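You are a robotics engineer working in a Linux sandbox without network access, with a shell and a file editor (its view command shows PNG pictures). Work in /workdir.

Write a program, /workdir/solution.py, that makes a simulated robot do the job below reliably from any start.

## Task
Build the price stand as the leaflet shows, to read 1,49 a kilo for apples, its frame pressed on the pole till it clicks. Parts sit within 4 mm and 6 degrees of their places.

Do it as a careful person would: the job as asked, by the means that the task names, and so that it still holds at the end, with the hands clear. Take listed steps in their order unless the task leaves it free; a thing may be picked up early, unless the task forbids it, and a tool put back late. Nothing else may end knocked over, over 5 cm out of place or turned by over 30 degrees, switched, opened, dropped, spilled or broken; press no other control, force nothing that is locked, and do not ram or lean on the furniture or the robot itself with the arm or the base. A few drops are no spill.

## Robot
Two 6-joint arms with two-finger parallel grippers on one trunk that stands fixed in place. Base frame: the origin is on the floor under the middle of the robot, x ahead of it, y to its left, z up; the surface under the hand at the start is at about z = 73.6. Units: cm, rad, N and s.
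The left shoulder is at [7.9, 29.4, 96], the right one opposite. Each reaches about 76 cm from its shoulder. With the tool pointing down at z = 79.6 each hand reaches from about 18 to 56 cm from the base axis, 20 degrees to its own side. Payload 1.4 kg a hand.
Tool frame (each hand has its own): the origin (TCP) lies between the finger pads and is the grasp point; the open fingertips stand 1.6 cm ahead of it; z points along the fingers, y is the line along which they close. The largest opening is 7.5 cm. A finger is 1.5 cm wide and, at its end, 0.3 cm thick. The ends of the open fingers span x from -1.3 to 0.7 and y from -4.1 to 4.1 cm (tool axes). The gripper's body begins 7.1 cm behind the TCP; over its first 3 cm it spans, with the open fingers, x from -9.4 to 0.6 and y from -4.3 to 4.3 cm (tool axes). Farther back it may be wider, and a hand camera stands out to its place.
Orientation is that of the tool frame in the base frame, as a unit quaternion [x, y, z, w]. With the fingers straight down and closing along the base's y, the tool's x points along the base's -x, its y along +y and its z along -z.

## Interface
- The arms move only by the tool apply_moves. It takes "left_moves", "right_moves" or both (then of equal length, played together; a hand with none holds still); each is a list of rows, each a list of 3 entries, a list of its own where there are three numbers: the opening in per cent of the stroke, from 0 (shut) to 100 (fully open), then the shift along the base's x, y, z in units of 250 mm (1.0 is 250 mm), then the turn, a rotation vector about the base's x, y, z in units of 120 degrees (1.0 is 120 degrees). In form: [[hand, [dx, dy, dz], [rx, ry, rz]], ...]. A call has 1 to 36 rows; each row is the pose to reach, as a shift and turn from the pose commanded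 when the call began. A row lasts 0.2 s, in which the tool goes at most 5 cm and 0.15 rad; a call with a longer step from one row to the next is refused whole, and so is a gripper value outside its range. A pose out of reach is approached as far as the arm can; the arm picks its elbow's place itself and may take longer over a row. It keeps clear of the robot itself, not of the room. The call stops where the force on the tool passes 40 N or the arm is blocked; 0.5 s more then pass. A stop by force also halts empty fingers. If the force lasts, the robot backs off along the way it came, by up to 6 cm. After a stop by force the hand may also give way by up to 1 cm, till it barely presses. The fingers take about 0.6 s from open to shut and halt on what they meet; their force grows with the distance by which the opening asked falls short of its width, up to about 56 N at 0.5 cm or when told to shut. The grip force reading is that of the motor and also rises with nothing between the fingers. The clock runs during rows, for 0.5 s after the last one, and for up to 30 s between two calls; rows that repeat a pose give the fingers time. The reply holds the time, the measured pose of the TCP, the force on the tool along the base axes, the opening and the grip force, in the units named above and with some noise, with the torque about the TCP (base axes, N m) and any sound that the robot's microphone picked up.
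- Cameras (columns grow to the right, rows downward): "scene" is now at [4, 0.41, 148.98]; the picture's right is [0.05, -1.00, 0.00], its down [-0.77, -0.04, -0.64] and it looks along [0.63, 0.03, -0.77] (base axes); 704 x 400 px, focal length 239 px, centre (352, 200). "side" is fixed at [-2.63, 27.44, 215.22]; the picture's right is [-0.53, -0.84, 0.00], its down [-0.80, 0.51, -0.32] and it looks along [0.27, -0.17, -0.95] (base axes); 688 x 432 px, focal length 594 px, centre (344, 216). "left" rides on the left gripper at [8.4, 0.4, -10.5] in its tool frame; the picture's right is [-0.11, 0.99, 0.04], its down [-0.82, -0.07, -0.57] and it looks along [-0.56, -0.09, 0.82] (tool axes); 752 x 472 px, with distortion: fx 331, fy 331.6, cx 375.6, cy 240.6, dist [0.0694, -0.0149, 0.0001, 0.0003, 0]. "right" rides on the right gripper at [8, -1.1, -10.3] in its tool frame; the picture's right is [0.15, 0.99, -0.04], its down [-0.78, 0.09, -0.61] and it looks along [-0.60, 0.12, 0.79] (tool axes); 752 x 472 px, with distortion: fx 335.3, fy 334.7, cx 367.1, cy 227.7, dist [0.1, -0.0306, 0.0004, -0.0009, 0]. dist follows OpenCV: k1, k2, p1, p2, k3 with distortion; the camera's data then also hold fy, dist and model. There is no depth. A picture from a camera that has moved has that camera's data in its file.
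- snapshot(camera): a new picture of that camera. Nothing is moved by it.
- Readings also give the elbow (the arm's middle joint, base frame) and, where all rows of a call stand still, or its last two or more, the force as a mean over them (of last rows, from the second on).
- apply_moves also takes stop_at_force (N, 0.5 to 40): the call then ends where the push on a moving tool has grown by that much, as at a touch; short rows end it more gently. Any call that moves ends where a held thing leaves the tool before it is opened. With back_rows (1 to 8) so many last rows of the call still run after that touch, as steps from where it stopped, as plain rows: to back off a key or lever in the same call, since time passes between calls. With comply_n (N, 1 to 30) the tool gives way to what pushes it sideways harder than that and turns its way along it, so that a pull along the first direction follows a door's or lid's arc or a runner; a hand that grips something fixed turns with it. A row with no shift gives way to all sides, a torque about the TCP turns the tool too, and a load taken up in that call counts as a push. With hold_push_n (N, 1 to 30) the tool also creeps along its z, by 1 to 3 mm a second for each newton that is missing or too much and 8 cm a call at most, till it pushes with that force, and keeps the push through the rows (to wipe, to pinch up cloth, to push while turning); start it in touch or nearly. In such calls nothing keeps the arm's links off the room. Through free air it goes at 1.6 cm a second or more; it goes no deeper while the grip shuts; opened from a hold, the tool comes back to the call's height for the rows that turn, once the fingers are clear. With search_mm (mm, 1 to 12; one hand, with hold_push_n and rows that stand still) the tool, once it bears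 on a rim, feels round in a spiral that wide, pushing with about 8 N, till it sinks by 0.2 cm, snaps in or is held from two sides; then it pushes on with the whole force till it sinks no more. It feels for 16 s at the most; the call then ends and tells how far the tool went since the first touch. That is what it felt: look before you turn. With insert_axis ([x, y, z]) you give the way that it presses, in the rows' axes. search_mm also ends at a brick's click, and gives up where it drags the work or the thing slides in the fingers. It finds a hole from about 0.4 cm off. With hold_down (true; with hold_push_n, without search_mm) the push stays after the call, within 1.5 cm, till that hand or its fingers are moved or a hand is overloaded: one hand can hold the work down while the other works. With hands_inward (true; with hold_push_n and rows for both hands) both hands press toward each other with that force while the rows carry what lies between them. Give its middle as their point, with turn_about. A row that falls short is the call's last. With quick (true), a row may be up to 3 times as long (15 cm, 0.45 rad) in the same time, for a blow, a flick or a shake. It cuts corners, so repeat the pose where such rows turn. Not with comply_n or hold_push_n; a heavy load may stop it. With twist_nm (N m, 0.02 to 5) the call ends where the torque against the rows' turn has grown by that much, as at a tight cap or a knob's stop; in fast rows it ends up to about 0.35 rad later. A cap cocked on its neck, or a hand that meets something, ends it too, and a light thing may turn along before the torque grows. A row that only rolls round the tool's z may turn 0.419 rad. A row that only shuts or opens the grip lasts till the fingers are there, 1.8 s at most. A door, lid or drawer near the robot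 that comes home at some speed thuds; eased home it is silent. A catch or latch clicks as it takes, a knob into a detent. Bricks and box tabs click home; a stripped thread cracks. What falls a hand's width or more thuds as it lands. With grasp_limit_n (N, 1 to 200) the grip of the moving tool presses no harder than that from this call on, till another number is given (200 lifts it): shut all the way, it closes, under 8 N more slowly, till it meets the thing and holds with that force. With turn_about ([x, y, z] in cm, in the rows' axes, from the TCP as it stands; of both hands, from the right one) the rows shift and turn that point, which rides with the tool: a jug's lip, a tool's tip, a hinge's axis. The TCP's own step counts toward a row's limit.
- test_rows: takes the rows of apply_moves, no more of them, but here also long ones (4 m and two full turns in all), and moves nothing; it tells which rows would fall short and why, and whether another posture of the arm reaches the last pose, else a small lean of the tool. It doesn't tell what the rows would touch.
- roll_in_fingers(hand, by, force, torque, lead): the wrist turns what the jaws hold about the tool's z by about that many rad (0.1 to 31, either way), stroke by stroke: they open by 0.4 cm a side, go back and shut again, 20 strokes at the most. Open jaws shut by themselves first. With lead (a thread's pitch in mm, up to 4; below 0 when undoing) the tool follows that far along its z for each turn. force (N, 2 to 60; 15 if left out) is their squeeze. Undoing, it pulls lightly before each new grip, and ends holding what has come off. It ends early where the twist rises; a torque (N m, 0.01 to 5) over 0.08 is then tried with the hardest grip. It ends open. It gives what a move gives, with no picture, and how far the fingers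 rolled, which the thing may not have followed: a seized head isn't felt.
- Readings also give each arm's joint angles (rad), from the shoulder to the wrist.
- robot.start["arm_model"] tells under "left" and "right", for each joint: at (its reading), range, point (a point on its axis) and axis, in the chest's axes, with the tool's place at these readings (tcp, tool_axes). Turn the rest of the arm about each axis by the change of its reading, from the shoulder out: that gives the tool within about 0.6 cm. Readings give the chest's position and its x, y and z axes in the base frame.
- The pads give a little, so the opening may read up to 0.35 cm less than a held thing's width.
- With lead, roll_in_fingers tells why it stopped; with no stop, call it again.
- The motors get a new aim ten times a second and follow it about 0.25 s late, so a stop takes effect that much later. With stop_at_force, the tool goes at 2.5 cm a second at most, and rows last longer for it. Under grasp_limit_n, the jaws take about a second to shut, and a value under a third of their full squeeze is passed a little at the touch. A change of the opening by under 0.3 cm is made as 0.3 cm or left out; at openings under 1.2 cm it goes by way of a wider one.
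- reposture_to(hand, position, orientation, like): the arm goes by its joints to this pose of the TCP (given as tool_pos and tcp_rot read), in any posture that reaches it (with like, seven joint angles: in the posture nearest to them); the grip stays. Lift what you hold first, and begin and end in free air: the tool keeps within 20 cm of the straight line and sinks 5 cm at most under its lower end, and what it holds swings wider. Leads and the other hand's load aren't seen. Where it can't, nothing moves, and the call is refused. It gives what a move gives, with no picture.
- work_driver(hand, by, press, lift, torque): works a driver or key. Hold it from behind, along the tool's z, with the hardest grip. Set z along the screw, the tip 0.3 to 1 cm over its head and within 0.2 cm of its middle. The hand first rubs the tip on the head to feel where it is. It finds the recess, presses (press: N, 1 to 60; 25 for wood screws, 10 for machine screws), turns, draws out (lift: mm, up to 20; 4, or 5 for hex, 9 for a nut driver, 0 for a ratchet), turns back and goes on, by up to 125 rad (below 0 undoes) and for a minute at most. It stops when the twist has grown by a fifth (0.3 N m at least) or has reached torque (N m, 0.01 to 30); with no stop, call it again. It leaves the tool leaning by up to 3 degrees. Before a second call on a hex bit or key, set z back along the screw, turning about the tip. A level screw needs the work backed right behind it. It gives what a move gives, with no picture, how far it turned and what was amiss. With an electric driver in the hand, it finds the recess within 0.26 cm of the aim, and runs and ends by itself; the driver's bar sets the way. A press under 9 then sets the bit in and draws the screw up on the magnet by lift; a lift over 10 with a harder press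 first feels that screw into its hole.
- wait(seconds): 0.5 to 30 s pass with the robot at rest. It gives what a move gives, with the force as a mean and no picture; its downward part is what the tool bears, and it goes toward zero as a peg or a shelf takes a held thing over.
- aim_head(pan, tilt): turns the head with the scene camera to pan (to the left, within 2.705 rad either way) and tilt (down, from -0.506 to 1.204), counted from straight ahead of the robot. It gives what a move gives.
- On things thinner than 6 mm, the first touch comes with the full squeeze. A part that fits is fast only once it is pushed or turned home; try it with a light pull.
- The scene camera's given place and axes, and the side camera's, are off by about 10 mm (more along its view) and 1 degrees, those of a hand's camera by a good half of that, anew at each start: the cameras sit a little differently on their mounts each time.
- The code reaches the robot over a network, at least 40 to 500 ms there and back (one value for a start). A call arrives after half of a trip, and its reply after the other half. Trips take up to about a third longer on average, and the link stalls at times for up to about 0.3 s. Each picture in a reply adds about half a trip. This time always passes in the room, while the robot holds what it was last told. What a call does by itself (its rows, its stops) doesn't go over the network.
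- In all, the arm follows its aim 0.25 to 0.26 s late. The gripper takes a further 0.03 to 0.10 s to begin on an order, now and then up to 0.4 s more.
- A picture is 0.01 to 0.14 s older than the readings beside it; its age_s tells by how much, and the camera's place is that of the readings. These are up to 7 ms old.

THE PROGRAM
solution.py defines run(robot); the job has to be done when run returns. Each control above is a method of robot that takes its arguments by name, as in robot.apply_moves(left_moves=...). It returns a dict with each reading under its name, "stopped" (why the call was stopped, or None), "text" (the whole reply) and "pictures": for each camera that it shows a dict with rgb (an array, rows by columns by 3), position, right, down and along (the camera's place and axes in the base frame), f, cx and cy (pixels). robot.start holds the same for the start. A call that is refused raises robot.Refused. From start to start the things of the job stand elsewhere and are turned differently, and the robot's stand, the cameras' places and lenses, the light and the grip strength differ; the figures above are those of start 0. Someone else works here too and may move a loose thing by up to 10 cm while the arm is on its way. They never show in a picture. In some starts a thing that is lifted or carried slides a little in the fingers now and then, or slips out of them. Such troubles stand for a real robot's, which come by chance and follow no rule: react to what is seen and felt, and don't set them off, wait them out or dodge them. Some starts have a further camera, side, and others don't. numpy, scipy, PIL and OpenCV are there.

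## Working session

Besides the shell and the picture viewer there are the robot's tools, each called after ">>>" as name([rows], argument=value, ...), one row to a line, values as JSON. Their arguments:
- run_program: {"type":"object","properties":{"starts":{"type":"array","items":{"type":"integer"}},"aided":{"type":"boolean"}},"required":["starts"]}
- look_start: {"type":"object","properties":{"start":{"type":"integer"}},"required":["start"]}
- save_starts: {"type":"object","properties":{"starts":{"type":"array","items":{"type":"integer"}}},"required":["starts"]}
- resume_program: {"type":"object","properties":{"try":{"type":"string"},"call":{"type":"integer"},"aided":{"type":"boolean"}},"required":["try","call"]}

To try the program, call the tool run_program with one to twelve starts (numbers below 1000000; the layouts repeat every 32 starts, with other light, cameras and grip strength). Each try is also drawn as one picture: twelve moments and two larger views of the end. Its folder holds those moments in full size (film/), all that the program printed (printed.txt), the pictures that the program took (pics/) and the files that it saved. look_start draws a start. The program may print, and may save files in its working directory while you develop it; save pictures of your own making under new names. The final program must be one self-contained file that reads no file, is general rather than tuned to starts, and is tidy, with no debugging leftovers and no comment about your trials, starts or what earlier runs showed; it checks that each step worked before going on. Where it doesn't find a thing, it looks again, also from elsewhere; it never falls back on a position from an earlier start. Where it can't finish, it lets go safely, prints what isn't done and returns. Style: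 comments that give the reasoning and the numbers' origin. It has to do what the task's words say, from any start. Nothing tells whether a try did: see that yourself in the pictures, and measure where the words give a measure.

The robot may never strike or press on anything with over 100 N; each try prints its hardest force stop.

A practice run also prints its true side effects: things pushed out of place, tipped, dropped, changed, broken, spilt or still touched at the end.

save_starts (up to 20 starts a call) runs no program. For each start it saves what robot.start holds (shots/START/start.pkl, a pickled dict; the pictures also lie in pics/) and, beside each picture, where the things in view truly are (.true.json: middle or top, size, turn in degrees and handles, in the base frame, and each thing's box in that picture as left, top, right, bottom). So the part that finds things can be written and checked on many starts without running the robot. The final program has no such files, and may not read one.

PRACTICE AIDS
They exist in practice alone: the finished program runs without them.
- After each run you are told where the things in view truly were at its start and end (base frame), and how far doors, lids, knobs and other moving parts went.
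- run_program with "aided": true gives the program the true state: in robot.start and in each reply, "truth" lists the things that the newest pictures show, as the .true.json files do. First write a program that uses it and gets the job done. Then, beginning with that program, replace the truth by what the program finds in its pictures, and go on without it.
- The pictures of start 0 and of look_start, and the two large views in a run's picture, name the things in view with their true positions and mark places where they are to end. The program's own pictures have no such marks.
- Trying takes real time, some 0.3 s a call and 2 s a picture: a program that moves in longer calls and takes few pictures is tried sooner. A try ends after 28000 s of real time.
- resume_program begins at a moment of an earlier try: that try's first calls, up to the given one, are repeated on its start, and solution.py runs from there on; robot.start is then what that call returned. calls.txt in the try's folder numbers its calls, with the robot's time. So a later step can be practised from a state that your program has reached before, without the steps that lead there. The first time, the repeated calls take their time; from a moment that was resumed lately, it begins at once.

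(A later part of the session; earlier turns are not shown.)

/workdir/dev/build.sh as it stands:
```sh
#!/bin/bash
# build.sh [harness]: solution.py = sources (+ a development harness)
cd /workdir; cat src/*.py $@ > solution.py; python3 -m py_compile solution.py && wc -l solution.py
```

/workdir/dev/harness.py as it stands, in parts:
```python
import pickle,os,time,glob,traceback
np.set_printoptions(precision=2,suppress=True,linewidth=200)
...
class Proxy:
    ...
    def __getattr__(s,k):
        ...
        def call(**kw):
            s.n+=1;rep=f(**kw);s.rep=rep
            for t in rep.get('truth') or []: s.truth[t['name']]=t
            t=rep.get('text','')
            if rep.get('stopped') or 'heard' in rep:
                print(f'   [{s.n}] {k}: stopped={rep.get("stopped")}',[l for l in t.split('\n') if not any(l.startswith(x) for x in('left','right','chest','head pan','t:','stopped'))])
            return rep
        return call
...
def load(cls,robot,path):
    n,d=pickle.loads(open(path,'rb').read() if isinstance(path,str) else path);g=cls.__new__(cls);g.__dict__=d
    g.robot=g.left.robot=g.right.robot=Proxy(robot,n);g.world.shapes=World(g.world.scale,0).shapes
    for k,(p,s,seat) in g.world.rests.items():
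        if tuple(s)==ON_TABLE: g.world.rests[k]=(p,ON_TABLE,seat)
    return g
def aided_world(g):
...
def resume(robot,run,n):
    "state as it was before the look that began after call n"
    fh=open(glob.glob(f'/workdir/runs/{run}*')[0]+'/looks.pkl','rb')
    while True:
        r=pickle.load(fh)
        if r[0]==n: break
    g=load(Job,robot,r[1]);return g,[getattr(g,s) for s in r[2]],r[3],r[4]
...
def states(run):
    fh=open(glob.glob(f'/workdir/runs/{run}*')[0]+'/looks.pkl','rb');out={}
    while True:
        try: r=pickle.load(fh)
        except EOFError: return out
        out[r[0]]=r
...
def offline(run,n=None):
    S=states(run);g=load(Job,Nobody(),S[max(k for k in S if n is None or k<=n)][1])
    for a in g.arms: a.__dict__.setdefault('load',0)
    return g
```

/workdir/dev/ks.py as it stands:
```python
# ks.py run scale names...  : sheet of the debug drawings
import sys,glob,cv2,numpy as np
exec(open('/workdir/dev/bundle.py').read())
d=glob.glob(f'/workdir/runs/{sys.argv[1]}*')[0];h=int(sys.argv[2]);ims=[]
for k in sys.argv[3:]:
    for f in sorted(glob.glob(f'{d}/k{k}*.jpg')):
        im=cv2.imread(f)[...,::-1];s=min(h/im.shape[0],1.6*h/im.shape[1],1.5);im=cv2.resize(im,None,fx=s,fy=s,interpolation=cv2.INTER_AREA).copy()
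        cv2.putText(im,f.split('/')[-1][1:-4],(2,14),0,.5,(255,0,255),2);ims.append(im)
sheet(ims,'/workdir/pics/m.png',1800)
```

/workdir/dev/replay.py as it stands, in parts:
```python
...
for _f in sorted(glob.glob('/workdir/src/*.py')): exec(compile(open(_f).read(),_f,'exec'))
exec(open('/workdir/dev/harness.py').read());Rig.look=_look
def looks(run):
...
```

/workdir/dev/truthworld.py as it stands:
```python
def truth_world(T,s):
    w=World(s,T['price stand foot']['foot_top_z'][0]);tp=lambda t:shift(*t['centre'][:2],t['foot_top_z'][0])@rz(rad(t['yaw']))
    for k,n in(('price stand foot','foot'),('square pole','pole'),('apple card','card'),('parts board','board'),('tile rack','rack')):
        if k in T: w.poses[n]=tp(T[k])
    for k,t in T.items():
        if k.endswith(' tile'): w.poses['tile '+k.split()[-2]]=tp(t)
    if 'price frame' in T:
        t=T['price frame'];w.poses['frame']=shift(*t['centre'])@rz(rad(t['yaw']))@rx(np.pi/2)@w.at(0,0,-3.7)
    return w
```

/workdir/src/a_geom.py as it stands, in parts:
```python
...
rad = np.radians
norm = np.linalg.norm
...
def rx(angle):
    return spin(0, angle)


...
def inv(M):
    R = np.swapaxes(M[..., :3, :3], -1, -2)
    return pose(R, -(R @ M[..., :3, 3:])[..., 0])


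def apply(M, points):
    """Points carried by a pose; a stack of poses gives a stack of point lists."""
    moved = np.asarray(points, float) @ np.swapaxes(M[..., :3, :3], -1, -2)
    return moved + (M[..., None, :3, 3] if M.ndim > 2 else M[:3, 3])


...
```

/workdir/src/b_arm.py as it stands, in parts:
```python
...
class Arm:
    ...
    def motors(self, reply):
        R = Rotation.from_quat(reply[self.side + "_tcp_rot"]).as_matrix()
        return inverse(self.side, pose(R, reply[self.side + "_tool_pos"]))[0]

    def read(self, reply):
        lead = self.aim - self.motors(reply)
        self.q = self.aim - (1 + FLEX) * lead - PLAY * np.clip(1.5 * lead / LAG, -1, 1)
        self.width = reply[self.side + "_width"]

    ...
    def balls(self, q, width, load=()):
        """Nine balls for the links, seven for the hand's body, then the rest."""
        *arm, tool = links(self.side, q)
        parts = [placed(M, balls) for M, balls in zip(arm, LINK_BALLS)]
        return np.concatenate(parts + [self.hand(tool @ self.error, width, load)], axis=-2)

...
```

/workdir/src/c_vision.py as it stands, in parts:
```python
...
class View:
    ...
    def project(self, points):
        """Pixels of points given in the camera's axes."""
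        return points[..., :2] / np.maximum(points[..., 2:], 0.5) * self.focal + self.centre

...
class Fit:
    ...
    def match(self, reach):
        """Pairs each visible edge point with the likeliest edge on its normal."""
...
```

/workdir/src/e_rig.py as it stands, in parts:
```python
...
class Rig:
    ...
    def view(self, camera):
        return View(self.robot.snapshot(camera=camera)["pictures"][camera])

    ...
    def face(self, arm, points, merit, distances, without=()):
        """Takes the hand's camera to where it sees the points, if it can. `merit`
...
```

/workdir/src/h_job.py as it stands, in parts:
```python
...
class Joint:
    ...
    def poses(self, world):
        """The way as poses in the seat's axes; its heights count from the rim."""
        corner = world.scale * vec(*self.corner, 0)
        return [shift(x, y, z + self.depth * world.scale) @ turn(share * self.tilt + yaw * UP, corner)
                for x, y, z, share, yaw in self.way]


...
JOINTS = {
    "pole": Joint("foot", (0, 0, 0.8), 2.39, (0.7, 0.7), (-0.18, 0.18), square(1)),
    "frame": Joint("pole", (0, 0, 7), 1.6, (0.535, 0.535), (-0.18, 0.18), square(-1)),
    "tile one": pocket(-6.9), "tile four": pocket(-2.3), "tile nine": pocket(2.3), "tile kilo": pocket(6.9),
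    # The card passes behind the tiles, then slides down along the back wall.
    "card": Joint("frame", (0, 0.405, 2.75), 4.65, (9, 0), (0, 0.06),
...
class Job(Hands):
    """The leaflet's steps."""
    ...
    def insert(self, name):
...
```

```bash
cd /workdir; grep -v -E "apply_moves|snapshot" runs/026_start0/calls.txt | tr '\n' ';'; echo; grep -v -E "apply_moves|snapshot" runs/026_start2/calls.txt | tr '\n' ';'; echo; grep -A200 "tile nine$" runs/026_start2/printed.txt | grep mv | head -30; echo;  grep -A200 "tile nine$" runs/026_start0/printed.txt | grep -E "mv.*(trace|travel)|rim"
```

```text
3 9.2 s aim_head;218 362.3 s reposture_to;237 383.5 s reposture_to;251 400.8 s reposture_to;267 419.5 s reposture_to;
3 10.8 s aim_head;
   mv[177] r travel 24.3 miss [-0.11 -0.02 -0.27] q [2 7 1 1 4 2] F [-0.6, 0.0, 1.2]
   mv[179] r trace 2.6 miss [-0.09  0.03 -0.12] q [ 1  3  0  1  0 -1] F [1.1, 0.7, 2.4]
   mv[181] r trace 3.4 miss [-0.03 -0.04 -0.1 ] q [ 0  0  5 -5  2  3] F [-0.2, -0.4, 2.3]
   mv[183] r settle 0.1 miss [-0.   -0.01 -0.04] q [ 2  1 -1  0  4  0] F [0.3, -0.6, 0.8]
   mv[184] r grip 0.0 miss [ 0.04 -0.02  0.01] q [-2  0  0 -2 -2 -3] F [-0.9, 0.3, 0.5]
   mv[185] r trace 3.0 miss [-0.09  0.02  0.05] q [ 1 -2  2  2  0  1] F [0.6, 0.2, -1.6]
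   mv[187] r travel 21.6 miss [-0.12  0.08  0.05] q [ 2  1 -4  4 -5 -5] F [-3.3, -1.8, -1.6]
   mv[190] l travel 9.9 miss [ 0.16  0.13 -0.65] q [ 4 17 -1 -5 -1  1] F [-0.1, 1.4, -1.5]
   mv[193] r trace 2.4 miss [0.02 0.06 0.08] q [ 1 -1 -1 -1  1  2] F [2.7, 2.4, 0.9]
   mv[197] r trace 3.1 miss [-0.1  -0.03  0.03] q [ 0 -3  3  0 -3 -5] F [4.8, 2.6, 0.6]
   mv[201] r trace 1.0 miss [-0.02 -0.04  0.41] q [-1 -8 -4  9  0  4] F [0.1, -0.2, 0.3]
   mv[204] r grip 0.0 miss [ 0.08  0.03 -0.15] q [-1  7 -4  0 -1  1] F [-0.4, 0.7, 0.1]
   mv[205] r trace 5.0 miss [-0.02 -0.3  -1.37] q [ -5  19  26 -17   2   1] F [0.6, 0.0, -1.5]
   mv[208] r travel 18.8 miss [ 0.25  0.06 -0.93] q [ -4  31 -18  -3  -8   6] F [-4.7, -1.8, 0.5]
   mv[210] r trace 1.7 miss [ 0.27  0.03 -0.04] q [ -1  10 -17   6   1   8] F [2.7, 2.2, 1.4]
   mv[212] r settle 0.3 miss [-0.19  0.05  0.01] q [-1  1 -1  7 -8  0] F [-1.4, 0.4, 0.5]
   mv[213] r trace 3.5 miss [ 0.01 -0.09 -1.08] q [ -4  39 -26  10  -6   7] F [0.7, 0.6, 1.0]
   mv[215] r settle 1.1 miss [-0.09  0.08 -1.22] q [  2  35 -15  -3  -2   2] F [4.1, 1.8, -0.5]
   mv[216] r settle 1.2 miss [-0.49 -0.18 -1.55] q [ 1 37 -4  1  3  1] F [3.7, 0.7, -0.5]
   mv[217] r settle 1.6 miss [-0.6  -0.02 -1.5 ] q [ 3 34  1 -2 -1  5] F [1.1, 0.2, -0.7]
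   mv[218] r settle 1.6 miss [-0.58 -0.27 -1.51] q [-2 34  1  1  0  1] F [-0.4, -0.3, -0.9]
   mv[219] r settle 1.7 miss [-0.53 -0.15 -1.5 ] q [-1 34  1 -3 -3 -2] F [2.2, 0.9, -0.5]
   mv[220] r grip 0.0 miss [0.08 0.11 0.01] q [ 1  1 -2 -2 -2  1] F [-2.1, -1.3, 0.0]
   mv[221] r trace 3.0 miss [ 0.02 -0.04 -1.61] q [ -1  42 -12 -13  -1  -2] F [-0.1, 0.0, -2.6]

   mv[199] r travel 21.0 miss [ 0.18 -0.14  0.26] q [-4 -4 -6  5  3 -1] F [0.8, 1.1, 0.7]
   mv[201] r trace 3.0 miss [-0.09  0.07 -0.08] q [  2  -6  13 -13  -1  -3] F [0.7, -0.8, 0.9]
   mv[203] r trace 3.4 miss [ 0.09 -0.09 -0.04] q [-2  0  1 -2  2 -7] F [-0.4, -0.9, 1.0]
   mv[206] r trace 3.0 miss [-0.03  0.   -0.25] q [ 1  5  2 -5  1 -1] F [0.1, -0.5, -2.2]
   mv[208] r travel 18.4 miss [ 0.02 -0.02  0.02] q [ -1  -9  13 -12  -1  -5] F [0.6, -0.3, -1.6]
   mv[211] l travel 9.6 miss [-0.45 -0.04  0.11] q [  0 -13  28 -10  18  -5] F [0.8, 0.2, -1.8]
   mv[214] r trace 2.7 miss [0.05 0.05 0.03] q [ 2  2 -3  0  5 -1] F [-0.4, 0.5, 1.8]
   mv[220] r trace 2.9 miss [ 0.46 -0.43  1.2 ] q [ -3 -45  17 -22  29  48] F [-2.0, -2.9, 2.7]
height over rim 0.041324137764396696
   mv[223] r trace 2.5 miss [ 0.12  0.02 -0.23] q [ -3  11  -6   4  -4 -12] F [-0.3, 1.0, -2.1]
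   mv[224] r trace 0.9 miss [-0.06  0.11  0.28] q [ 3 -3 -7  7  0 -1] F [1.6, 0.8, 1.2]
   mv[240] r trace 2.9 miss [ 0.37 -0.34  1.51] q [ -2 -51  13 -16  25  51] F [-0.1, -0.9, 1.2]
height over rim 0.12474688031898573
   mv[243] r trace 2.5 miss [-0.    0.07 -0.12] q [ -4   1   4  -2 -12 -18] F [-0.1, -0.5, -2.3]
   mv[244] r trace 1.2 miss [ 0.15 -0.22 -0.09] q [-8 -5 11 -8 -2 -6] F [0.6, -0.7, 1.4]
   mv[255] r trace 3.0 miss [ 0.15 -0.46  1.58] q [ -1 -51  12  -6  23  57] F [-2.0, -1.4, -0.6]
height over rim 0.5621199706124198
   mv[258] r trace 2.0 miss [0.05 0.19 0.09] q [ -2   6 -13   9 -11 -18] F [0.4, 0.1, -1.9]
   mv[259] r trace 1.3 miss [-0.01  0.05 -0.04] q [ 2  3 -3  1  2  3] F [4.2, 1.9, 0.7]
   mv[272] r trace 2.9 miss [ 0.13 -0.49  1.55] q [ -1 -49  10  -2  24  51] F [-0.6, -1.2, -0.3]
height over rim 0.31387088114873585
   mv[275] r trace 2.3 miss [0.14 0.19 0.11] q [ -2   4 -10   3  -8 -14] F [-0.4, 0.7, -0.7]
```

```bash
cd /workdir; python3 - <<'E'
s=open('/workdir/dev/harness.py').read()
i=s.index("            if rep.get('stopped')");j=s.index("            return rep")
s=s[:i]+'''            odd=[l for l in t.split('\\n') if l and not re.match(r"(left|right)(_\\w+|_joint angles| joints allow a turn about the tool's z of):|chest |head pan|t:|truth",l)]
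            if rep.get('stopped') or odd: print(f'   [{s.n}] {k}: NOTE',odd)
'''+s[j:]
s=s.replace('import pickle,os','import re,pickle,os')
s=s.replace("            s.n+=1;rep=f(**kw);s.rep=rep\n","""            s.n+=1
            try: rep=s.rep=f(**kw)
            except s.Refused as e: print(f'   [{s.n}] {k}: NOTE refused',e);s.n-=1;raise
""")
open('/workdir/dev/harness.py','w').write(s)
E
grep checkpoint runs/026*/printed.txt; cat > dev/x_5.py <<'E'
def run(robot):
    cfg=open('/workdir/dev/resume.txt').read().split()
    for path in glob.glob(f'/workdir/runs/{cfg[0]}*/state_*.pkl'):
        g=load(Job,robot,path)
        if all(np.abs(a.motors(robot.start)-a.q).max()<0.012 for a in g.arms): break
    else: raise SystemExit('no state')
    print(path);names=list(JOINTS);tag=path.split('state_')[1][:-4]
    for n in names[[k.split()[-1] for k in names].index(tag):][:int(cfg[1])]: print('=====',n);g.insert(n)
E
echo 026 2 > dev/resume.txt; dev/build.sh dev/harness.py dev/x_5.py
```

```text
runs/026_start0/printed.txt:== checkpoint pole at call 36
runs/026_start0/printed.txt:== checkpoint frame at call 97
runs/026_start0/printed.txt:== checkpoint one at call 148
runs/026_start0/printed.txt:== checkpoint four at call 179
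runs/026_start0/printed.txt:== checkpoint nine at call 213
runs/026_start2/printed.txt:== checkpoint pole at call 36
runs/026_start2/printed.txt:== checkpoint frame at call 88
runs/026_start2/printed.txt:== checkpoint one at call 130
runs/026_start2/printed.txt:== checkpoint four at call 162
runs/026_start2/printed.txt:== checkpoint nine at call 192
1507 solution.py
```

>>> resume_program(try="026_start2", call=192)

```text
start 2: the program crashed; ended at 358 s after 5 calls; force stops 0; side effects: price nine is still touched; picture: runs/027_start2/film.png
truly, at the start (base frame, cm): price stand foot middle [39.6, 0.3, 74.8], turned 159.0 degrees; square pole middle [46.9, 14.8, 78.5], turned 0.0 degrees; figure one tile middle [50.6, -28.0, 77.1], turned -54.0 degrees; figure four tile middle [57.1, -23.2, 77.1], turned -54.0 degrees; figure nine tile middle [42.1, -16.2, 77.1], turned -54.0 degrees; kilo tile middle [48.6, -11.5, 77.1], turned -54.0 degrees; apple card middle [49.5, 29.5, 80.5], turned -85.0 degrees; price frame middle [37.5, 33.6, 75.1], turned 15.0 degrees; figure seven tile middle [46.3, -22.1, 77.1], turned -54.0 degrees; figure six tile middle [52.9, -17.4, 77.1], turned -54.0 degrees; tile rack middle [49.5, -19.8, 74.6], turned -54.0 degrees; parts board middle [45.9, 26.1, 74.9], turned -85.0 degrees
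truly, at the end (base frame, cm): price stand foot middle [33.0, -0.8, 74.8], turned 45.0 degrees; square pole middle [32.9, -0.7, 78.3], turned -45.0 degrees; figure one tile middle [27.4, 3.9, 86.6], turned -44.0 degrees; figure four tile middle [30.7, 0.7, 86.7], turned -44.0 degrees; figure nine tile middle [33.3, -3.0, 94.6], turned -47.0 degrees; kilo tile middle [48.4, -11.6, 77.1], turned -54.0 degrees; apple card middle [49.5, 29.5, 80.5], turned -85.0 degrees; price frame middle [32.8, -0.6, 84.8], turned -44.0 degrees; figure six tile middle [52.6, -17.6, 77.1], turned -54.0 degrees; parts board middle [45.9, 26.1, 74.9], turned -85.0 degrees; figure seven tile middle [46.1, -22.3, 77.1], turned -54.0 degrees; tile rack middle [49.4, -19.9, 74.6], turned -54.0 degrees; leaflet middle [73.7, 16.5, 86.4], turned -103.0 degrees
/workdir/runs/026_start2/state_nine.pkl
===== tile nine
   mv[193] r travel 0.7 miss [-0.1  -0.01  0.13] q [ 0 -6  4 -1 -2  1] F [0.7, 1.1, -1.0]
   [194] snapshot: NOTE ['taken']
 look[194] r doubt[0.29] 1.8s foot:0.97 pole:0.00 frame:0.75 one:0.62 four:0.89 nine:0.82 dr[-0.01 -0.02 -0.01  0.17  0.2  -0.03] d_tile nine[ 0.02 -0.04 -0.02 -0.23 -0.03 -0.06] d_frame[-0.03  0.05 -0.01 -0.16  0.26  0.01]
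   mv[195] l travel 2.1 miss [-0.13  0.07 -0.09] q [-1  1  1  5 -4 -3] F [-2.6, -0.5, -0.8]
   [196] snapshot: NOTE ['taken']
   [197] snapshot: NOTE ['taken']
 look[197] r+l doubt[0.2, 0.37] 3.1s foot:0.97/0.00 pole:0.00/0.36 frame:0.70/0.82 one:0.65/0.64 four:0.75/0.79 nine:0.83/0.62 dr[-0.01 -0.01 -0.    0.03  0.06 -0.02] dl[ 0.02 -0.01 -0.02  0.18 -0.04 -0.17] d_tile nine[-0.02 -0.01  0.    0.03  0.1   0.03] d_frame[ 0.   -0.01 -0.   -0.23  0.08 -0.19]
Traceback (most recent call last):
  File "solution.py", line 1507, in run
    for n in names[[k.split()[-1] for k in names].index(tag):][:int(cfg[1])]: print('=====',n);g.insert(n)
                                                                                               ~~~~~~~~^^^
  File "solution.py", line 1380, in insert
    self.mark(name)
    ^^^^^^^^^
AttributeError: 'Job' object has no attribute 'mark'. Did you mean: 'park'?
```

```bash
cd /workdir; grep -E "NOTE|mv|height|====" runs/027*/printed.txt | cut -c1-330
```

```text
===== tile nine
   mv[193] r travel 0.7 miss [-0.1  -0.01  0.13] q [ 0 -6  4 -1 -2  1] F [0.7, 1.1, -1.0]
   [194] snapshot: NOTE ['taken']
   mv[195] l travel 2.1 miss [-0.13  0.07 -0.09] q [-1  1  1  5 -4 -3] F [-2.6, -0.5, -0.8]
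   [196] snapshot: NOTE ['taken']
   [197] snapshot: NOTE ['taken']
    for n in names[[k.split()[-1] for k in names].index(tag):][:int(cfg[1])]: print('=====',n);g.insert(n)
```

```bash
cd /workdir; sed -i 's/|t:|truth"/|t:|truth|taken"/' dev/harness.py; echo "Job.mark=lambda g,n:save(g,n.split()[-1])" >> dev/harness.py; dev/build.sh dev/harness.py dev/x_5.py
```

```text
1508 solution.py
```

>>> resume_program(try="026_start2", call=192)

```text
start 2: the program ran to its end; ended at 477 s after 87 calls; force stops 0; side effects: none; picture: runs/028_start2/film.png
truly, at the start (base frame, cm): price stand foot middle [39.6, 0.3, 74.8], turned 159.0 degrees; square pole middle [46.9, 14.8, 78.5], turned 0.0 degrees; figure one tile middle [50.6, -28.0, 77.1], turned -54.0 degrees; figure four tile middle [57.1, -23.2, 77.1], turned -54.0 degrees; figure nine tile middle [42.1, -16.2, 77.1], turned -54.0 degrees; kilo tile middle [48.6, -11.5, 77.1], turned -54.0 degrees; apple card middle [49.5, 29.5, 80.5], turned -85.0 degrees; price frame middle [37.5, 33.6, 75.1], turned 15.0 degrees; figure seven tile middle [46.3, -22.1, 77.1], turned -54.0 degrees; figure six tile middle [52.9, -17.4, 77.1], turned -54.0 degrees; tile rack middle [49.5, -19.8, 74.6], turned -54.0 degrees; parts board middle [45.9, 26.1, 74.9], turned -85.0 degrees
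truly, at the end (base frame, cm): price stand foot middle [33.0, -0.8, 74.8], turned 45.0 degrees; square pole middle [33.0, -0.8, 78.3], turned -44.0 degrees; figure one tile middle [27.6, 3.7, 86.8], turned -44.0 degrees; figure four tile middle [31.0, 0.4, 86.8], turned -44.0 degrees; figure nine tile middle [34.2, -2.8, 86.8], turned -44.0 degrees; kilo tile middle [37.6, -6.0, 86.8], turned -44.0 degrees; apple card middle [49.5, 29.5, 80.5], turned -85.0 degrees; price frame middle [33.0, -0.8, 84.8], turned -44.0 degrees; figure six tile middle [52.1, -17.5, 77.1], turned -53.0 degrees; figure seven tile middle [45.7, -22.4, 77.1], turned -53.0 degrees; tile rack middle [49.0, -19.9, 74.6], turned -53.0 degrees; parts board middle [45.9, 26.1, 74.9], turned -85.0 degrees; leaflet middle [73.7, 16.5, 86.4], turned -103.0 degrees
 doubt[0.33, 0.2] 3.5s foot:0.98/0.00 pole:0.00/0.23 frame:0.79/0.85 one:0.00/0.51 four:0.85/0.83 nine:0.94/0.83 kilo:0.74/0.77 dr[ 0.04  0.04  0.02  0.05 -0.07 -0.17] dl[-0.02  0.01  0.01  0.07  0.04 -0.04] d_tile kilo[-0.03  0.02  0.06 -0.16 -0.04  0.35] d_frame[-0.    0.    0.    0.05  0.06 -0.06]
   mv[260] r settle 0.8 miss [ 0.1   0.04 -0.29] q [-1  7  1 -6  0  0] F [3.5, 2.0, 0.5]
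   mv[261] r settle 0.4 miss [-0.05  0.23 -0.12] q [  0   3   2  -7 -12   0] F [2.8, 3.1, 0.9]
   mv[262] r settle 0.3 miss [0.01 0.08 0.07] q [-1 -2  0 -2 -6 -1] F [3.0, 2.4, 0.3]
   mv[263] r settle 0.0 miss [-0.11  0.06  0.  ] q [ 3 -1  1  1 -1 -3] F [1.3, 1.5, 0.8]
   mv[264] r settle 0.2 miss [ 0.08 -0.08 -0.  ] q [-5  0  1 -2 -4 -2] F [1.0, 0.6, 0.2]
 look[266] r+l doubt[0.26, 0.2] 3.3s foot:0.98/0.00 pole:0.00/0.23 frame:0.68/0.85 one:0.00/0.52 four:0.86/0.83 nine:0.93/0.81 kilo:0.78/0.73 dr[ 0.06 -0.04 -0.01  0.05 -0.01  0.01] dl[ 0.    0.04 -0.01 -0.07  0.01 -0.08] d_tile kilo[-0.02 -0.06 -0.07 -0.18 -0.07 -0.12] d_frame[0.04 0.02 0.   0.1  0.03 0.08]
   mv[268] r trace 2.9 miss [-0.05  0.11 -0.33] q [ 1  7  3 -7 -6 -6] F [3.5, 1.9, 0.2]
 look[270] r+l doubt[0.54, 0.2] 3.6s foot:0.76/0.00 pole:0.00/0.22 frame:0.73/0.76 one:0.00/0.53 four:0.98/0.87 nine:0.50/0.83 kilo:0.89/0.83 dr[-0.11  0.08 -0.27 -0.07  0.25  0.07] dl[ 0.02 -0.01  0.02  0.05 -0.12  0.  ] d_tile kilo[ 0.07  0.06  0.04 -0.16  0.17 -0.2 ]
height over rim -1.6032581522235918
   [271] apply_moves: NOTE ['right hand out of reach, approached as far as the arm can: row 3 (row 3: the arm would meet the other arm; short by 0.4 cm and 0.0 rad)']
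   mv[272] r trace 0.6 miss [ 0.17 -0.18  0.75] q [ -4 -14  -9  14   6   6] F [-3.1, -2.4, -1.4]
 look[274] r+l doubt[0.24, 0.2] 3.5s foot:0.96/0.00 pole:0.00/0.17 frame:0.71/0.78 one:0.00/0.43 four:0.97/0.87 nine:0.85/0.81 kilo:0.91/0.78 dr[-0.01 -0.03  0.18 -0.18 -0.38  0.04] dl[ 0.01 -0.   -0.03  0.02 -0.02 -0.02] d_tile kilo[ 0.01 -0.   -0.05  0.28  0.07 -0.09]
height 1.8075140956833025
   mv[275] r grip 0.0 miss [-0.06 -0.08 -0.02] q [ 0 -1  1  3  2  5] F [-1.2, -1.0, -0.3]
   mv[276] r trace 5.0 miss [-0.07 -0.16  0.52] q [ -2 -13  -1   7   1  -2] F [0.4, -0.3, -2.8]
 look[278] r+l doubt[0.43, 0.2] 3.2s foot:0.98/0.00 pole:0.00/0.12 frame:0.78/0.80 one:0.00/0.46 four:0.97/0.88 nine:0.96/0.78 kilo:0.88/0.92 dr[-0.02  0.1   0.01  0.1   0.01 -0.02] dl[-0.01 -0.02  0.02 -0.03 -0.02  0.06] d_tile kilo[-0.01 -0.09  0.06  0.61 -0.36 -0.03]
height 0.06019165312996222
```

```bash
cd /workdir; grep -E "NOTE|mv|height|====" runs/028*/printed.txt | cut -c1-330
```

```text
===== tile nine
   mv[193] r travel 0.7 miss [-0.07 -0.1   0.07] q [ 1 -6  5  0  3  2] F [0.9, 2.5, -0.3]
   mv[195] l travel 2.1 miss [-0.08  0.11 -0.08] q [ 0  2 -3  8 -6  2] F [-1.9, -0.1, -1.5]
   mv[198] r trace 3.1 miss [0.01 0.09 0.05] q [ 3 -2  1 -3  3  4] F [-0.5, 0.4, 1.5]
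   mv[201] r settle 0.3 miss [-0.06 -0.05 -0.03] q [ 0  1 -1  4  0  1] F [-0.9, 0.1, 0.6]
   mv[202] r settle 0.0 miss [ 0.03 -0.04  0.01] q [-2  1 -2  3 -1  1] F [-1.4, 0.7, 0.0]
   mv[203] r settle 0.1 miss [-0.12 -0.02  0.  ] q [ 2  0 -1  5  1  0] F [0.0, 0.4, -0.9]
   mv[204] r settle 0.1 miss [-0.06 -0.09 -0.02] q [-1  0  0  4  0  0] F [-1.3, -0.4, -0.4]
   mv[205] r settle 0.1 miss [-0.06 -0.08 -0.  ] q [-1  0  0  4  0  0] F [-1.4, -1.9, 0.7]
   [209] apply_moves: NOTE ['right hand out of reach, approached as far as the arm can: row 11 (row 11: the arm would meet the other arm; short by 0.3 cm and 0.035 rad)']
   mv[210] r trace 3.0 miss [ 0.19 -0.2   0.52] q [ -5 -13  -3   7   6  11] F [2.6, 2.0, 1.7]
height over rim -0.674510248593339
   mv[213] r trace 3.3 miss [-0.17  0.03 -0.11] q [ -1   2   3   2 -10   2] F [-1.0, -0.2, -2.0]
   mv[214] r trace 1.0 miss [-0.03  0.01  0.02] q [ 0  1 -2  3 -2  0] F [4.0, 2.9, 0.6]
   mv[217] r settle 0.6 miss [-0.   -0.    0.13] q [-1 -5  2 -2 -2  1] F [3.9, 2.4, 0.1]
   [220] apply_moves: NOTE ['right hand out of reach, approached as far as the arm can: row 24 (row 24: the arm would meet the other arm; short by 0.3 cm and 0.035 rad)']
   [222] apply_moves: NOTE ['right hand out of reach, approached as far as the arm can: row 11 (row 11: the arm would meet the other arm; short by 0.3 cm and 0.035 rad)']
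   mv[223] r trace 3.0 miss [ 0.23 -0.17  0.29] q [-5 -4 -7  8  5 10] F [2.8, 1.0, 0.8]
height over rim -0.796696084815824
   [226] apply_moves: NOTE ['right hand out of reach, approached as far as the arm can: row 2 (row 2: the arm would meet the other arm; short by 0.6 cm and 0.017 rad)']
   [227] reposture_to: NOTE refused it found no way there; nothing moved
   mv[226] r trace 1.4 miss [-0.18  0.15  1.42] q [  8 -29 -14  29   7  34] F [1.0, 0.1, 1.0]
height 2.4832402567868286
   [229] apply_moves: NOTE ['left_mean force: [-1.79, 0.04, -1.1]', 'right_mean force: [-0.1, 0.16, 0.67]']
   mv[229] r grip 0.0 miss [ 0.01 -0.01 -0.01] q [ 0  0  0  0  0 -1] F [-0.1, 0.3, 0.9]
   mv[230] r trace 5.0 miss [-0.11 -0.2  -0.71] q [ -2   7  19 -11   0 -15] F [-0.5, 0.1, -2.2]
height 0.0561565350040496
===== tile kilo
   mv[233] r travel 19.4 miss [ 0.18  0.05 -0.56] q [ -3  22 -16   0  -8  -4] F [-5.8, -1.6, -0.3]
   mv[235] r trace 2.1 miss [ 0.13  0.06 -0.39] q [ -2  21 -22   7  -8 -14] F [0.1, 0.3, 1.7]
   mv[237] r settle 0.4 miss [-0.46 -0.17 -0.47] q [ -1  10   3   9  -2 -14] F [0.0, 1.0, -1.0]
   mv[238] r settle 0.7 miss [-0.15 -0.03 -0.48] q [ 2  8  4 -5  3 -7] F [1.3, 1.3, -0.7]
   mv[239] r settle 0.5 miss [-0.05 -0.02 -0.47] q [-2 12 -2 -2 -6  0] F [3.6, 0.2, 0.3]
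   mv[240] r settle 0.5 miss [-0.29  0.01 -0.46] q [ 2 14 -6 10 -1 -1] F [-0.7, 1.0, -1.3]
   mv[241] r settle 0.6 miss [-0.04 -0.01 -0.48] q [-2 11  0 -4 -6 -1] F [2.0, 0.4, -0.1]
   mv[242] r trace 3.0 miss [ 0.04  0.13 -0.21] q [ -2  19 -25  16 -11  -1] F [0.8, 0.0, 0.2]
   mv[244] r settle 0.2 miss [-0.06  0.   -0.26] q [ 1  5  1 -4  1 -6] F [0.3, -0.2, -0.6]
   mv[245] r settle 0.2 miss [-0.12 -0.02 -0.22] q [ 0  6 -1  2  0 -1] F [-1.8, -1.5, 0.5]
   mv[246] r settle 0.3 miss [-0.04  0.   -0.24] q [-1  5  1 -4 -4 -1] F [1.6, 0.1, -1.0]
   mv[247] r settle 0.3 miss [-0.13 -0.06 -0.33] q [-1 11 -6  6 -3 -5] F [2.0, 0.8, 0.9]
   mv[248] r settle 0.4 miss [-0.17 -0.02 -0.36] q [ 2  7  3 -2  2 -3] F [0.9, -0.4, -1.2]
   mv[249] r grip 0.0 miss [ 0.04 -0.04  0.02] q [-2  1 -3  2 -2  0] F [-1.9, 0.3, -0.4]
   mv[250] r trace 3.0 miss [ 0.06  0.01 -1.5 ] q [ -1  38  -8 -15  -1  -1] F [-0.3, 0.5, -1.6]
   mv[252] r travel 20.4 miss [-0.35 -0.04 -1.4 ] q [  1  17  31 -18  -9  -2] F [3.7, 1.8, 1.2]
   mv[254] l travel 4.7 miss [0.08 0.02 0.02] q [ 1 -6 10 -7  0 19] F [-3.9, 1.3, -1.3]
   mv[257] r trace 1.3 miss [ 0.1  -0.15 -0.91] q [ -8  11  20 -22  -8   0] F [4.6, 1.3, -0.4]
   mv[260] r settle 0.8 miss [ 0.1   0.04 -0.29] q [-1  7  1 -6  0  0] F [3.5, 2.0, 0.5]
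   mv[261] r settle 0.4 miss [-0.05  0.23 -0.12] q [  0   3   2  -7 -12   0] F [2.8, 3.1, 0.9]
   mv[262] r settle 0.3 miss [0.01 0.08 0.07] q [-1 -2  0 -2 -6 -1] F [3.0, 2.4, 0.3]
   mv[263] r settle 0.0 miss [-0.11  0.06  0.  ] q [ 3 -1  1  1 -1 -3] F [1.3, 1.5, 0.8]
   mv[264] r settle 0.2 miss [ 0.08 -0.08 -0.  ] q [-5  0  1 -2 -4 -2] F [1.0, 0.6, 0.2]
   mv[268] r trace 2.9 miss [-0.05  0.11 -0.33] q [ 1  7  3 -7 -6 -6] F [3.5, 1.9, 0.2]
height over rim -1.6032581522235918
   [271] apply_moves: NOTE ['right hand out of reach, approached as far as the arm can: row 3 (row 3: the arm would meet the other arm; short by 0.4 cm and 0.0 rad)']
   mv[272] r trace 0.6 miss [ 0.17 -0.18  0.75] q [ -4 -14  -9  14   6   6] F [-3.1, -2.4, -1.4]
height 1.8075140956833025
   mv[275] r grip 0.0 miss [-0.06 -0.08 -0.02] q [ 0 -1  1  3  2  5] F [-1.2, -1.0, -0.3]
   mv[276] r trace 5.0 miss [-0.07 -0.16  0.52] q [ -2 -13  -1   7   1  -2] F [0.4, -0.3, -2.8]
height 0.06019165312996222
```

```bash
cd /workdir; cat >> dev/harness.py <<'E'
def moves(run):
    fh=open(glob.glob(f'/workdir/runs/{run}*')[0]+'/moves.pkl','rb');out=[]
    while True:
        try: out.append(pickle.load(fh))
        except EOFError: return out
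E
sed -i 's/(_\\w+|_joint angles/(_\\w+|_mean force|_joint angles/' dev/harness.py
cat > /tmp/t.py <<'E'
exec(open('/workdir/dev/replay.py').read())
for run in ('028','026_start0','026_start2'):
    g=offline(run,0 if 0 else None);g0=offline(run,min(states(run)));Q={a.side:(a.q,a.aim) for a in g0.arms};o=[]
    for n,side,q0,path,q,aim,lag,held in moves(run):
        Q[side]=(q,aim)
        a,b=g.left.balls(Q['left'][1],7.5),g.right.balls(Q['right'][1],1)
        D=norm(a[:,None,:3]-b[:,:3],axis=2)-a[:,None,3]-b[:,3];i,j=np.unravel_index(D.argmin(),D.shape)
        if D.min()<4.5: o.append(f'{n}:{D.min():.1f}({i},{j})')
    print(run,g.left.width,' '.join(o))
E
python3 /tmp/t.py; python3 dev/ks.py 028 500 274; python3 - <<'E'
import cv2,glob
a=cv2.imread('/workdir/pics/m.png');f=sorted(glob.glob('/workdir/runs/028*/pics/*left.png'))[-2];b=cv2.imread(f);c=cv2.imread('/workdir/runs/028_start2/film.png')[600:,:640]
import numpy as np
H=472;cv2.imwrite('/workdir/pics/m.png',np.hstack([b,cv2.resize(c,(755,472))]))
E
```

```text
028 7.48 198:3.5(12,8) 202:4.5(12,8) 203:4.4(12,8) 204:4.4(12,8) 205:4.4(12,8) 210:3.7(13,8) 223:3.6(13,8) 226:3.0(13,8) 229:3.0(13,8) 233:3.6(19,14) 235:3.1(17,14) 237:3.1(19,14) 238:3.0(19,14) 239:3.1(19,14) 240:3.1(19,14) 241:3.1(19,14) 242:3.8(16,14) 244:3.0(17,14) 245:3.0(17,14) 246:3.0(17,14) 247:3.0(17,14) 248:2.8(17,14) 249:3.2(17,14) 250:2.7(19,14) 268:4.3(13,8) 272:1.8(13,8) 275:2.8(13,8)
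026_start0 7.45 34:3.1(35,22) 37:2.3(37,36) 40:2.8(35,17) 41:2.1(35,36) 42:2.1(35,36) 46:0.0(8,12) 50:0.8(8,12) 53:0.8(8,12) 54:0.7(51,12) 79:3.2(18,41) 82:2.0(18,44) 85:-0.0(18,50) 88:0.6(18,47) 89:0.5(18,47) 90:0.9(20,50) 91:3.6(16,50) 93:2.7(14,8) 156:3.1(16,50) 159:1.5(16,12) 162:1.9(16,12) 184:4.4(17,50) 189:3.6(16,50) 192:2.7(17,50) 195:2.8(17,50) 214:2.9(12,8) 220:3.0(13,8) 224:2.9(12,8) 227:4.3(12,8) 233:3.0(12,8) 240:3.1(13,8) 244:1.8(12,8) 247:2.4(12,8) 248:3.6(12,8) 249:3.9(12,8) 255:2.4(13,8) 258:4.4(53,12) 259:3.3(12,8) 262:3.8(12,8) 263:3.4(12,8) 264:3.2(12,8) 265:3.1(12,8) 266:3.1(12,8) 272:2.5(13,8)
026_start2 7.48 34:4.0(34,13) 37:3.4(8,12) 41:4.2(8,13) 44:2.3(8,13) 47:2.8(8,13) 63:2.7(44,16) 66:1.6(41,20) 69:2.2(47,20) 70:1.3(41,20) 71:1.1(47,29) 74:1.2(47,29) 75:1.5(47,29) 76:1.3(47,29) 77:1.3(47,29) 78:1.4(47,29) 79:1.3(47,29) 80:2.1(50,29) 92:3.9(53,14) 96:1.5(12,14) 99:2.3(53,14) 106:1.4(53,14) 107:0.7(53,14) 197:4.2(13,8) 201:3.0(13,8) 204:3.0(13,8) 208:4.4(22,14) 210:4.4(22,14) 213:4.2(17,14) 215:3.3(17,14) 216:3.7(17,14) 217:3.9(17,14) 218:3.8(17,14) 219:3.5(17,14) 220:4.1(17,14) 221:3.7(19,14)
```

View /workdir/pics/m.png

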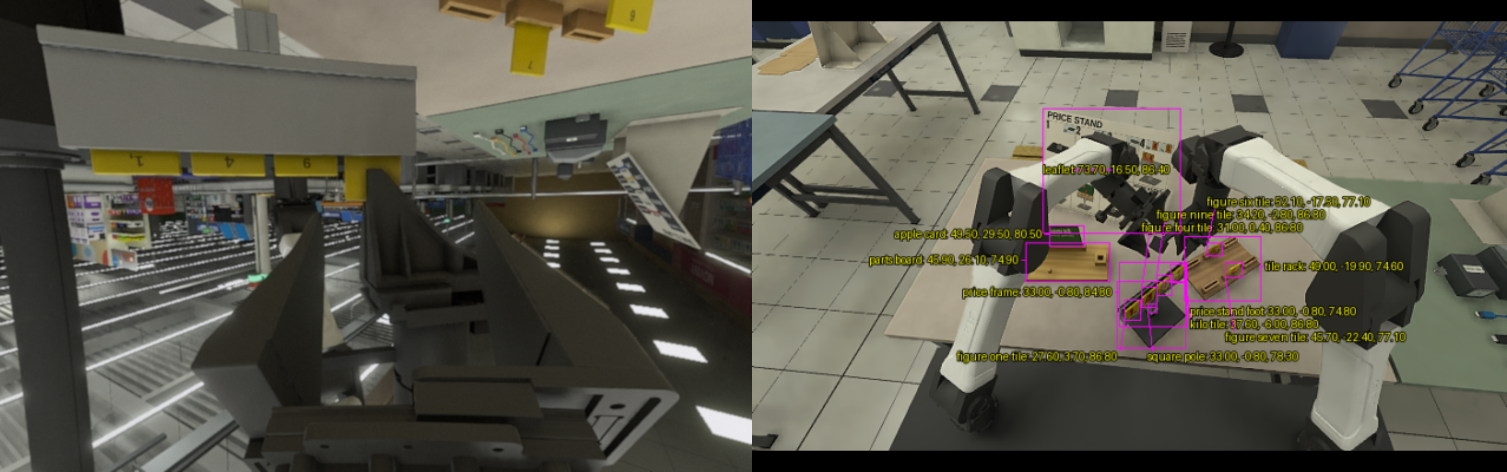

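```bash
cd /workdir; cat > dev/x_6.py <<'E'
def run(robot):
    g=Job(Proxy(robot));aided_world(g);w=g.world
    L=w.poses['leaflet']
    for x in (-10,10):
        pts=apply(L,[[x,5,14]])
        g.face(g.left,pts,lambda u:5*u@(L[:3,:3]@[0,-.93,.35]),(24,27,30),without=['leaflet'])
        v=g.view('left');C=g.left.camera
        M=L@rx(rad(-19));u,z=np.meshgrid(np.linspace(x-14,x+14,840),np.linspace(29,-1,900))
        px=v.project(apply(inv(C)@M,np.c_[u.ravel(),0*u.ravel(),z.ravel()])).reshape(900,840,2)
        cv2.imwrite(f'leaf{x}.png',cv2.remap(v.rgb,px.astype(np.float32),None,cv2.INTER_CUBIC)[...,::-1])
E
dev/build.sh dev/harness.py dev/x_6.py
```

```text
1515 solution.py
```

>>> run_program(starts=[5], aided=true)

```text
start 5: the program crashed; ended at 12 s after 4 calls; force stops 0; side effects: none; picture: runs/029_start5/film.png
truly, at the start (base frame, cm): price stand foot middle [33.0, -2.8, 74.9], turned -1.0 degrees; square pole middle [54.5, 3.4, 78.6], turned -83.0 degrees; figure one tile middle [40.8, -24.6, 77.2], turned -111.0 degrees; figure four tile middle [48.2, -27.4, 77.2], turned -111.0 degrees; figure nine tile middle [45.9, -11.2, 77.2], turned -111.0 degrees; kilo tile middle [53.3, -14.0, 77.2], turned -111.0 degrees; apple card middle [57.3, 18.0, 80.6], turned -83.0 degrees; price frame middle [35.3, 24.3, 74.4], turned 96.0 degrees; figure seven tile middle [43.3, -17.9, 77.2], turned -111.0 degrees; figure six tile middle [50.8, -20.7, 77.2], turned -111.0 degrees; tile rack middle [47.2, -19.3, 74.7], turned -111.0 degrees; parts board middle [53.2, 14.6, 75.0], turned -83.0 degrees
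truly, at the end (base frame, cm): price stand foot middle [33.0, -2.8, 74.9], turned -1.0 degrees; square pole middle [54.5, 3.4, 78.6], turned -83.0 degrees; figure one tile middle [40.8, -24.6, 77.2], turned -111.0 degrees; figure four tile middle [48.2, -27.4, 77.2], turned -111.0 degrees; figure nine tile middle [45.9, -11.2, 77.2], turned -111.0 degrees; kilo tile middle [53.3, -14.0, 77.2], turned -111.0 degrees; apple card middle [57.3, 18.0, 80.6], turned -83.0 degrees; price frame middle [35.3, 24.3, 74.4], turned 96.0 degrees
calibrated left 0.96
   mv[1] l travel 46.1 miss [-0.21  0.04  0.15] q [ 3 -7  1  2 -6  2] F [1.2, 1.2, 1.6]
calibrated right 0.97
   mv[2] r travel 34.4 miss [ 0.03 -0.14  0.22] q [ 1 -1 -7  0  4 -7] F [2.6, -2.4, 2.5]
Traceback (most recent call last):
  File "solution.py", line 1508, in run
    L=w.poses['leaflet']
      ~~~~~~~^^^^^^^^^^^
KeyError: 'leaflet'
```

```bash
cd /workdir; python3 -c "
import cv2,glob,numpy as np
cv2.imwrite('pics/m.png',np.hstack([cv2.imread(f) for f in sorted(glob.glob('runs/029*/leaf*.png'))]))"
```

```text
Traceback (most recent call last):
  File "<string>", line 3, in <module>
    cv2.imwrite('pics/m.png',np.hstack([cv2.imread(f) for f in sorted(glob.glob('runs/029*/leaf*.png'))]))
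                             ~~~~~~~~~^^^^^^^^^^^^^^^^^^^^^^^^^^^^^^^^^^^^^^^^^^^^^^^^^^^^^^^^^^^^^^^^^^^
ValueError: need at least one array to concatenate
```

View /workdir/pics/m.png

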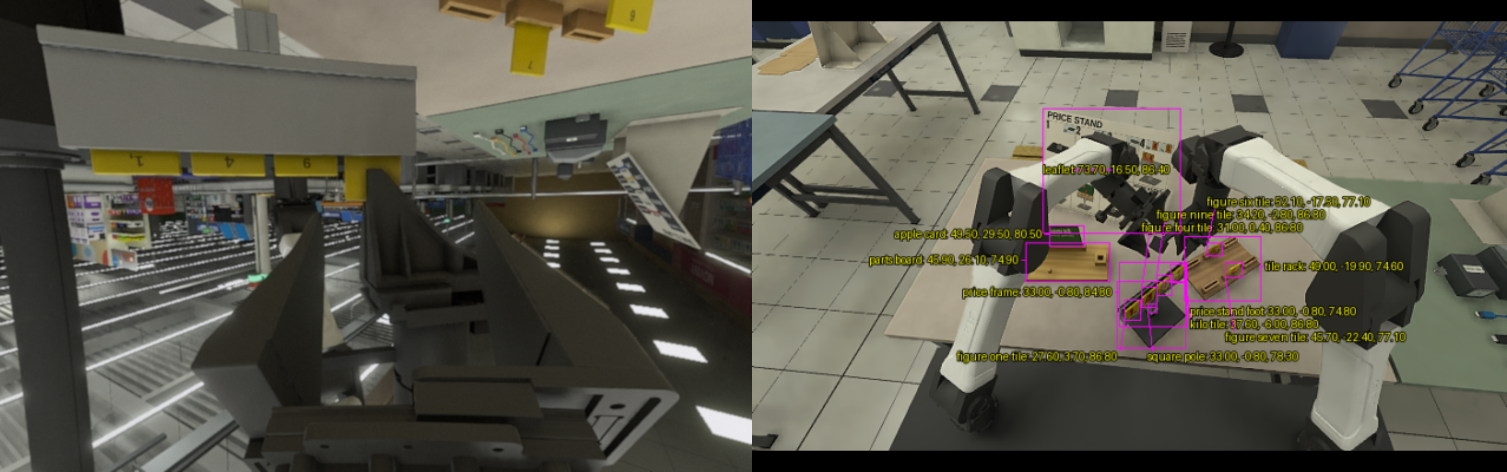

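>>> run_program(starts=[0], aided=true)

```text
start 0: the program ran to its end; ended at 17 s after 8 calls; force stops 0; side effects: none; picture: runs/030_start0/film.png
truly, at the start (base frame, cm): price stand foot middle [42.3, 10.0, 75.1], turned -28.0 degrees; square pole middle [40.8, 26.0, 78.7], turned -90.0 degrees; figure one tile middle [43.0, -27.5, 77.4], turned -76.0 degrees; figure four tile middle [50.2, -25.8, 77.4], turned -76.0 degrees; figure nine tile middle [39.7, -14.1, 77.4], turned -76.0 degrees; kilo tile middle [48.1, -11.6, 77.4], turned -85.0 degrees; apple card middle [44.3, 40.0, 80.6], turned -87.0 degrees; price frame middle [35.9, 45.5, 75.6], turned -48.0 degrees; parts board middle [40.2, 36.9, 75.2], turned -87.0 degrees; leaflet middle [66.5, 15.3, 86.9], turned -84.0 degrees; figure seven tile middle [41.3, -20.8, 77.4], turned -76.0 degrees; tile rack middle [45.0, -19.9, 74.9], turned -76.0 degrees; figure six tile middle [48.6, -19.0, 77.4], turned -76.0 degrees
truly, at the end (base frame, cm): price stand foot middle [42.3, 10.0, 75.1], turned -28.0 degrees; square pole middle [40.8, 26.0, 78.7], turned -90.0 degrees; figure one tile middle [43.0, -27.5, 77.4], turned -76.0 degrees; figure four tile middle [50.2, -25.8, 77.4], turned -76.0 degrees; figure nine tile middle [39.7, -14.1, 77.4], turned -76.0 degrees; kilo tile middle [48.1, -11.6, 77.4], turned -85.0 degrees; apple card middle [44.3, 40.0, 80.6], turned -87.0 degrees; price frame middle [35.9, 45.5, 75.6], turned -48.0 degrees; leaflet middle [66.5, 15.3, 86.9], turned -84.0 degrees; figure six tile middle [48.6, -19.0, 77.4], turned -76.0 degrees; figure seven tile middle [41.3, -20.8, 77.4], turned -76.0 degrees; tile rack middle [45.0, -19.9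, 74.9], turned -76.0 degrees; parts board middle [40.2, 36.9, 75.2], turned -87.0 degrees
calibrated left 0.92
   mv[1] l travel 36.1 miss [-0.37  0.06  0.02] q [ -1  -9   9  -1 -21   1] F [-0.1, -0.5, -1.6]
calibrated right 0.95
   mv[2] r travel 9.1 miss [-0.07  0.2  -0.  ] q [ 0 -4  3  5 -5  2] F [0.4, 0.3, -0.5]
   mv[5] l travel 36.8 miss [-0.19  0.12 -0.62] q [ 3 12 -2 14  0 -4] F [0.5, 1.2, 1.9]
   mv[7] l travel 18.2 miss [-0.26  0.15 -0.58] q [ 0  3 11  0 -2  5] F [-3.8, 2.3, -0.1]
```

```bash
cd /workdir; python3 -c "
import cv2,glob,numpy as np
cv2.imwrite('pics/m.png',np.hstack([cv2.imread(f) for f in sorted(glob.glob('runs/030*/leaf*.png'))]))"
```

```text
(no output)
```

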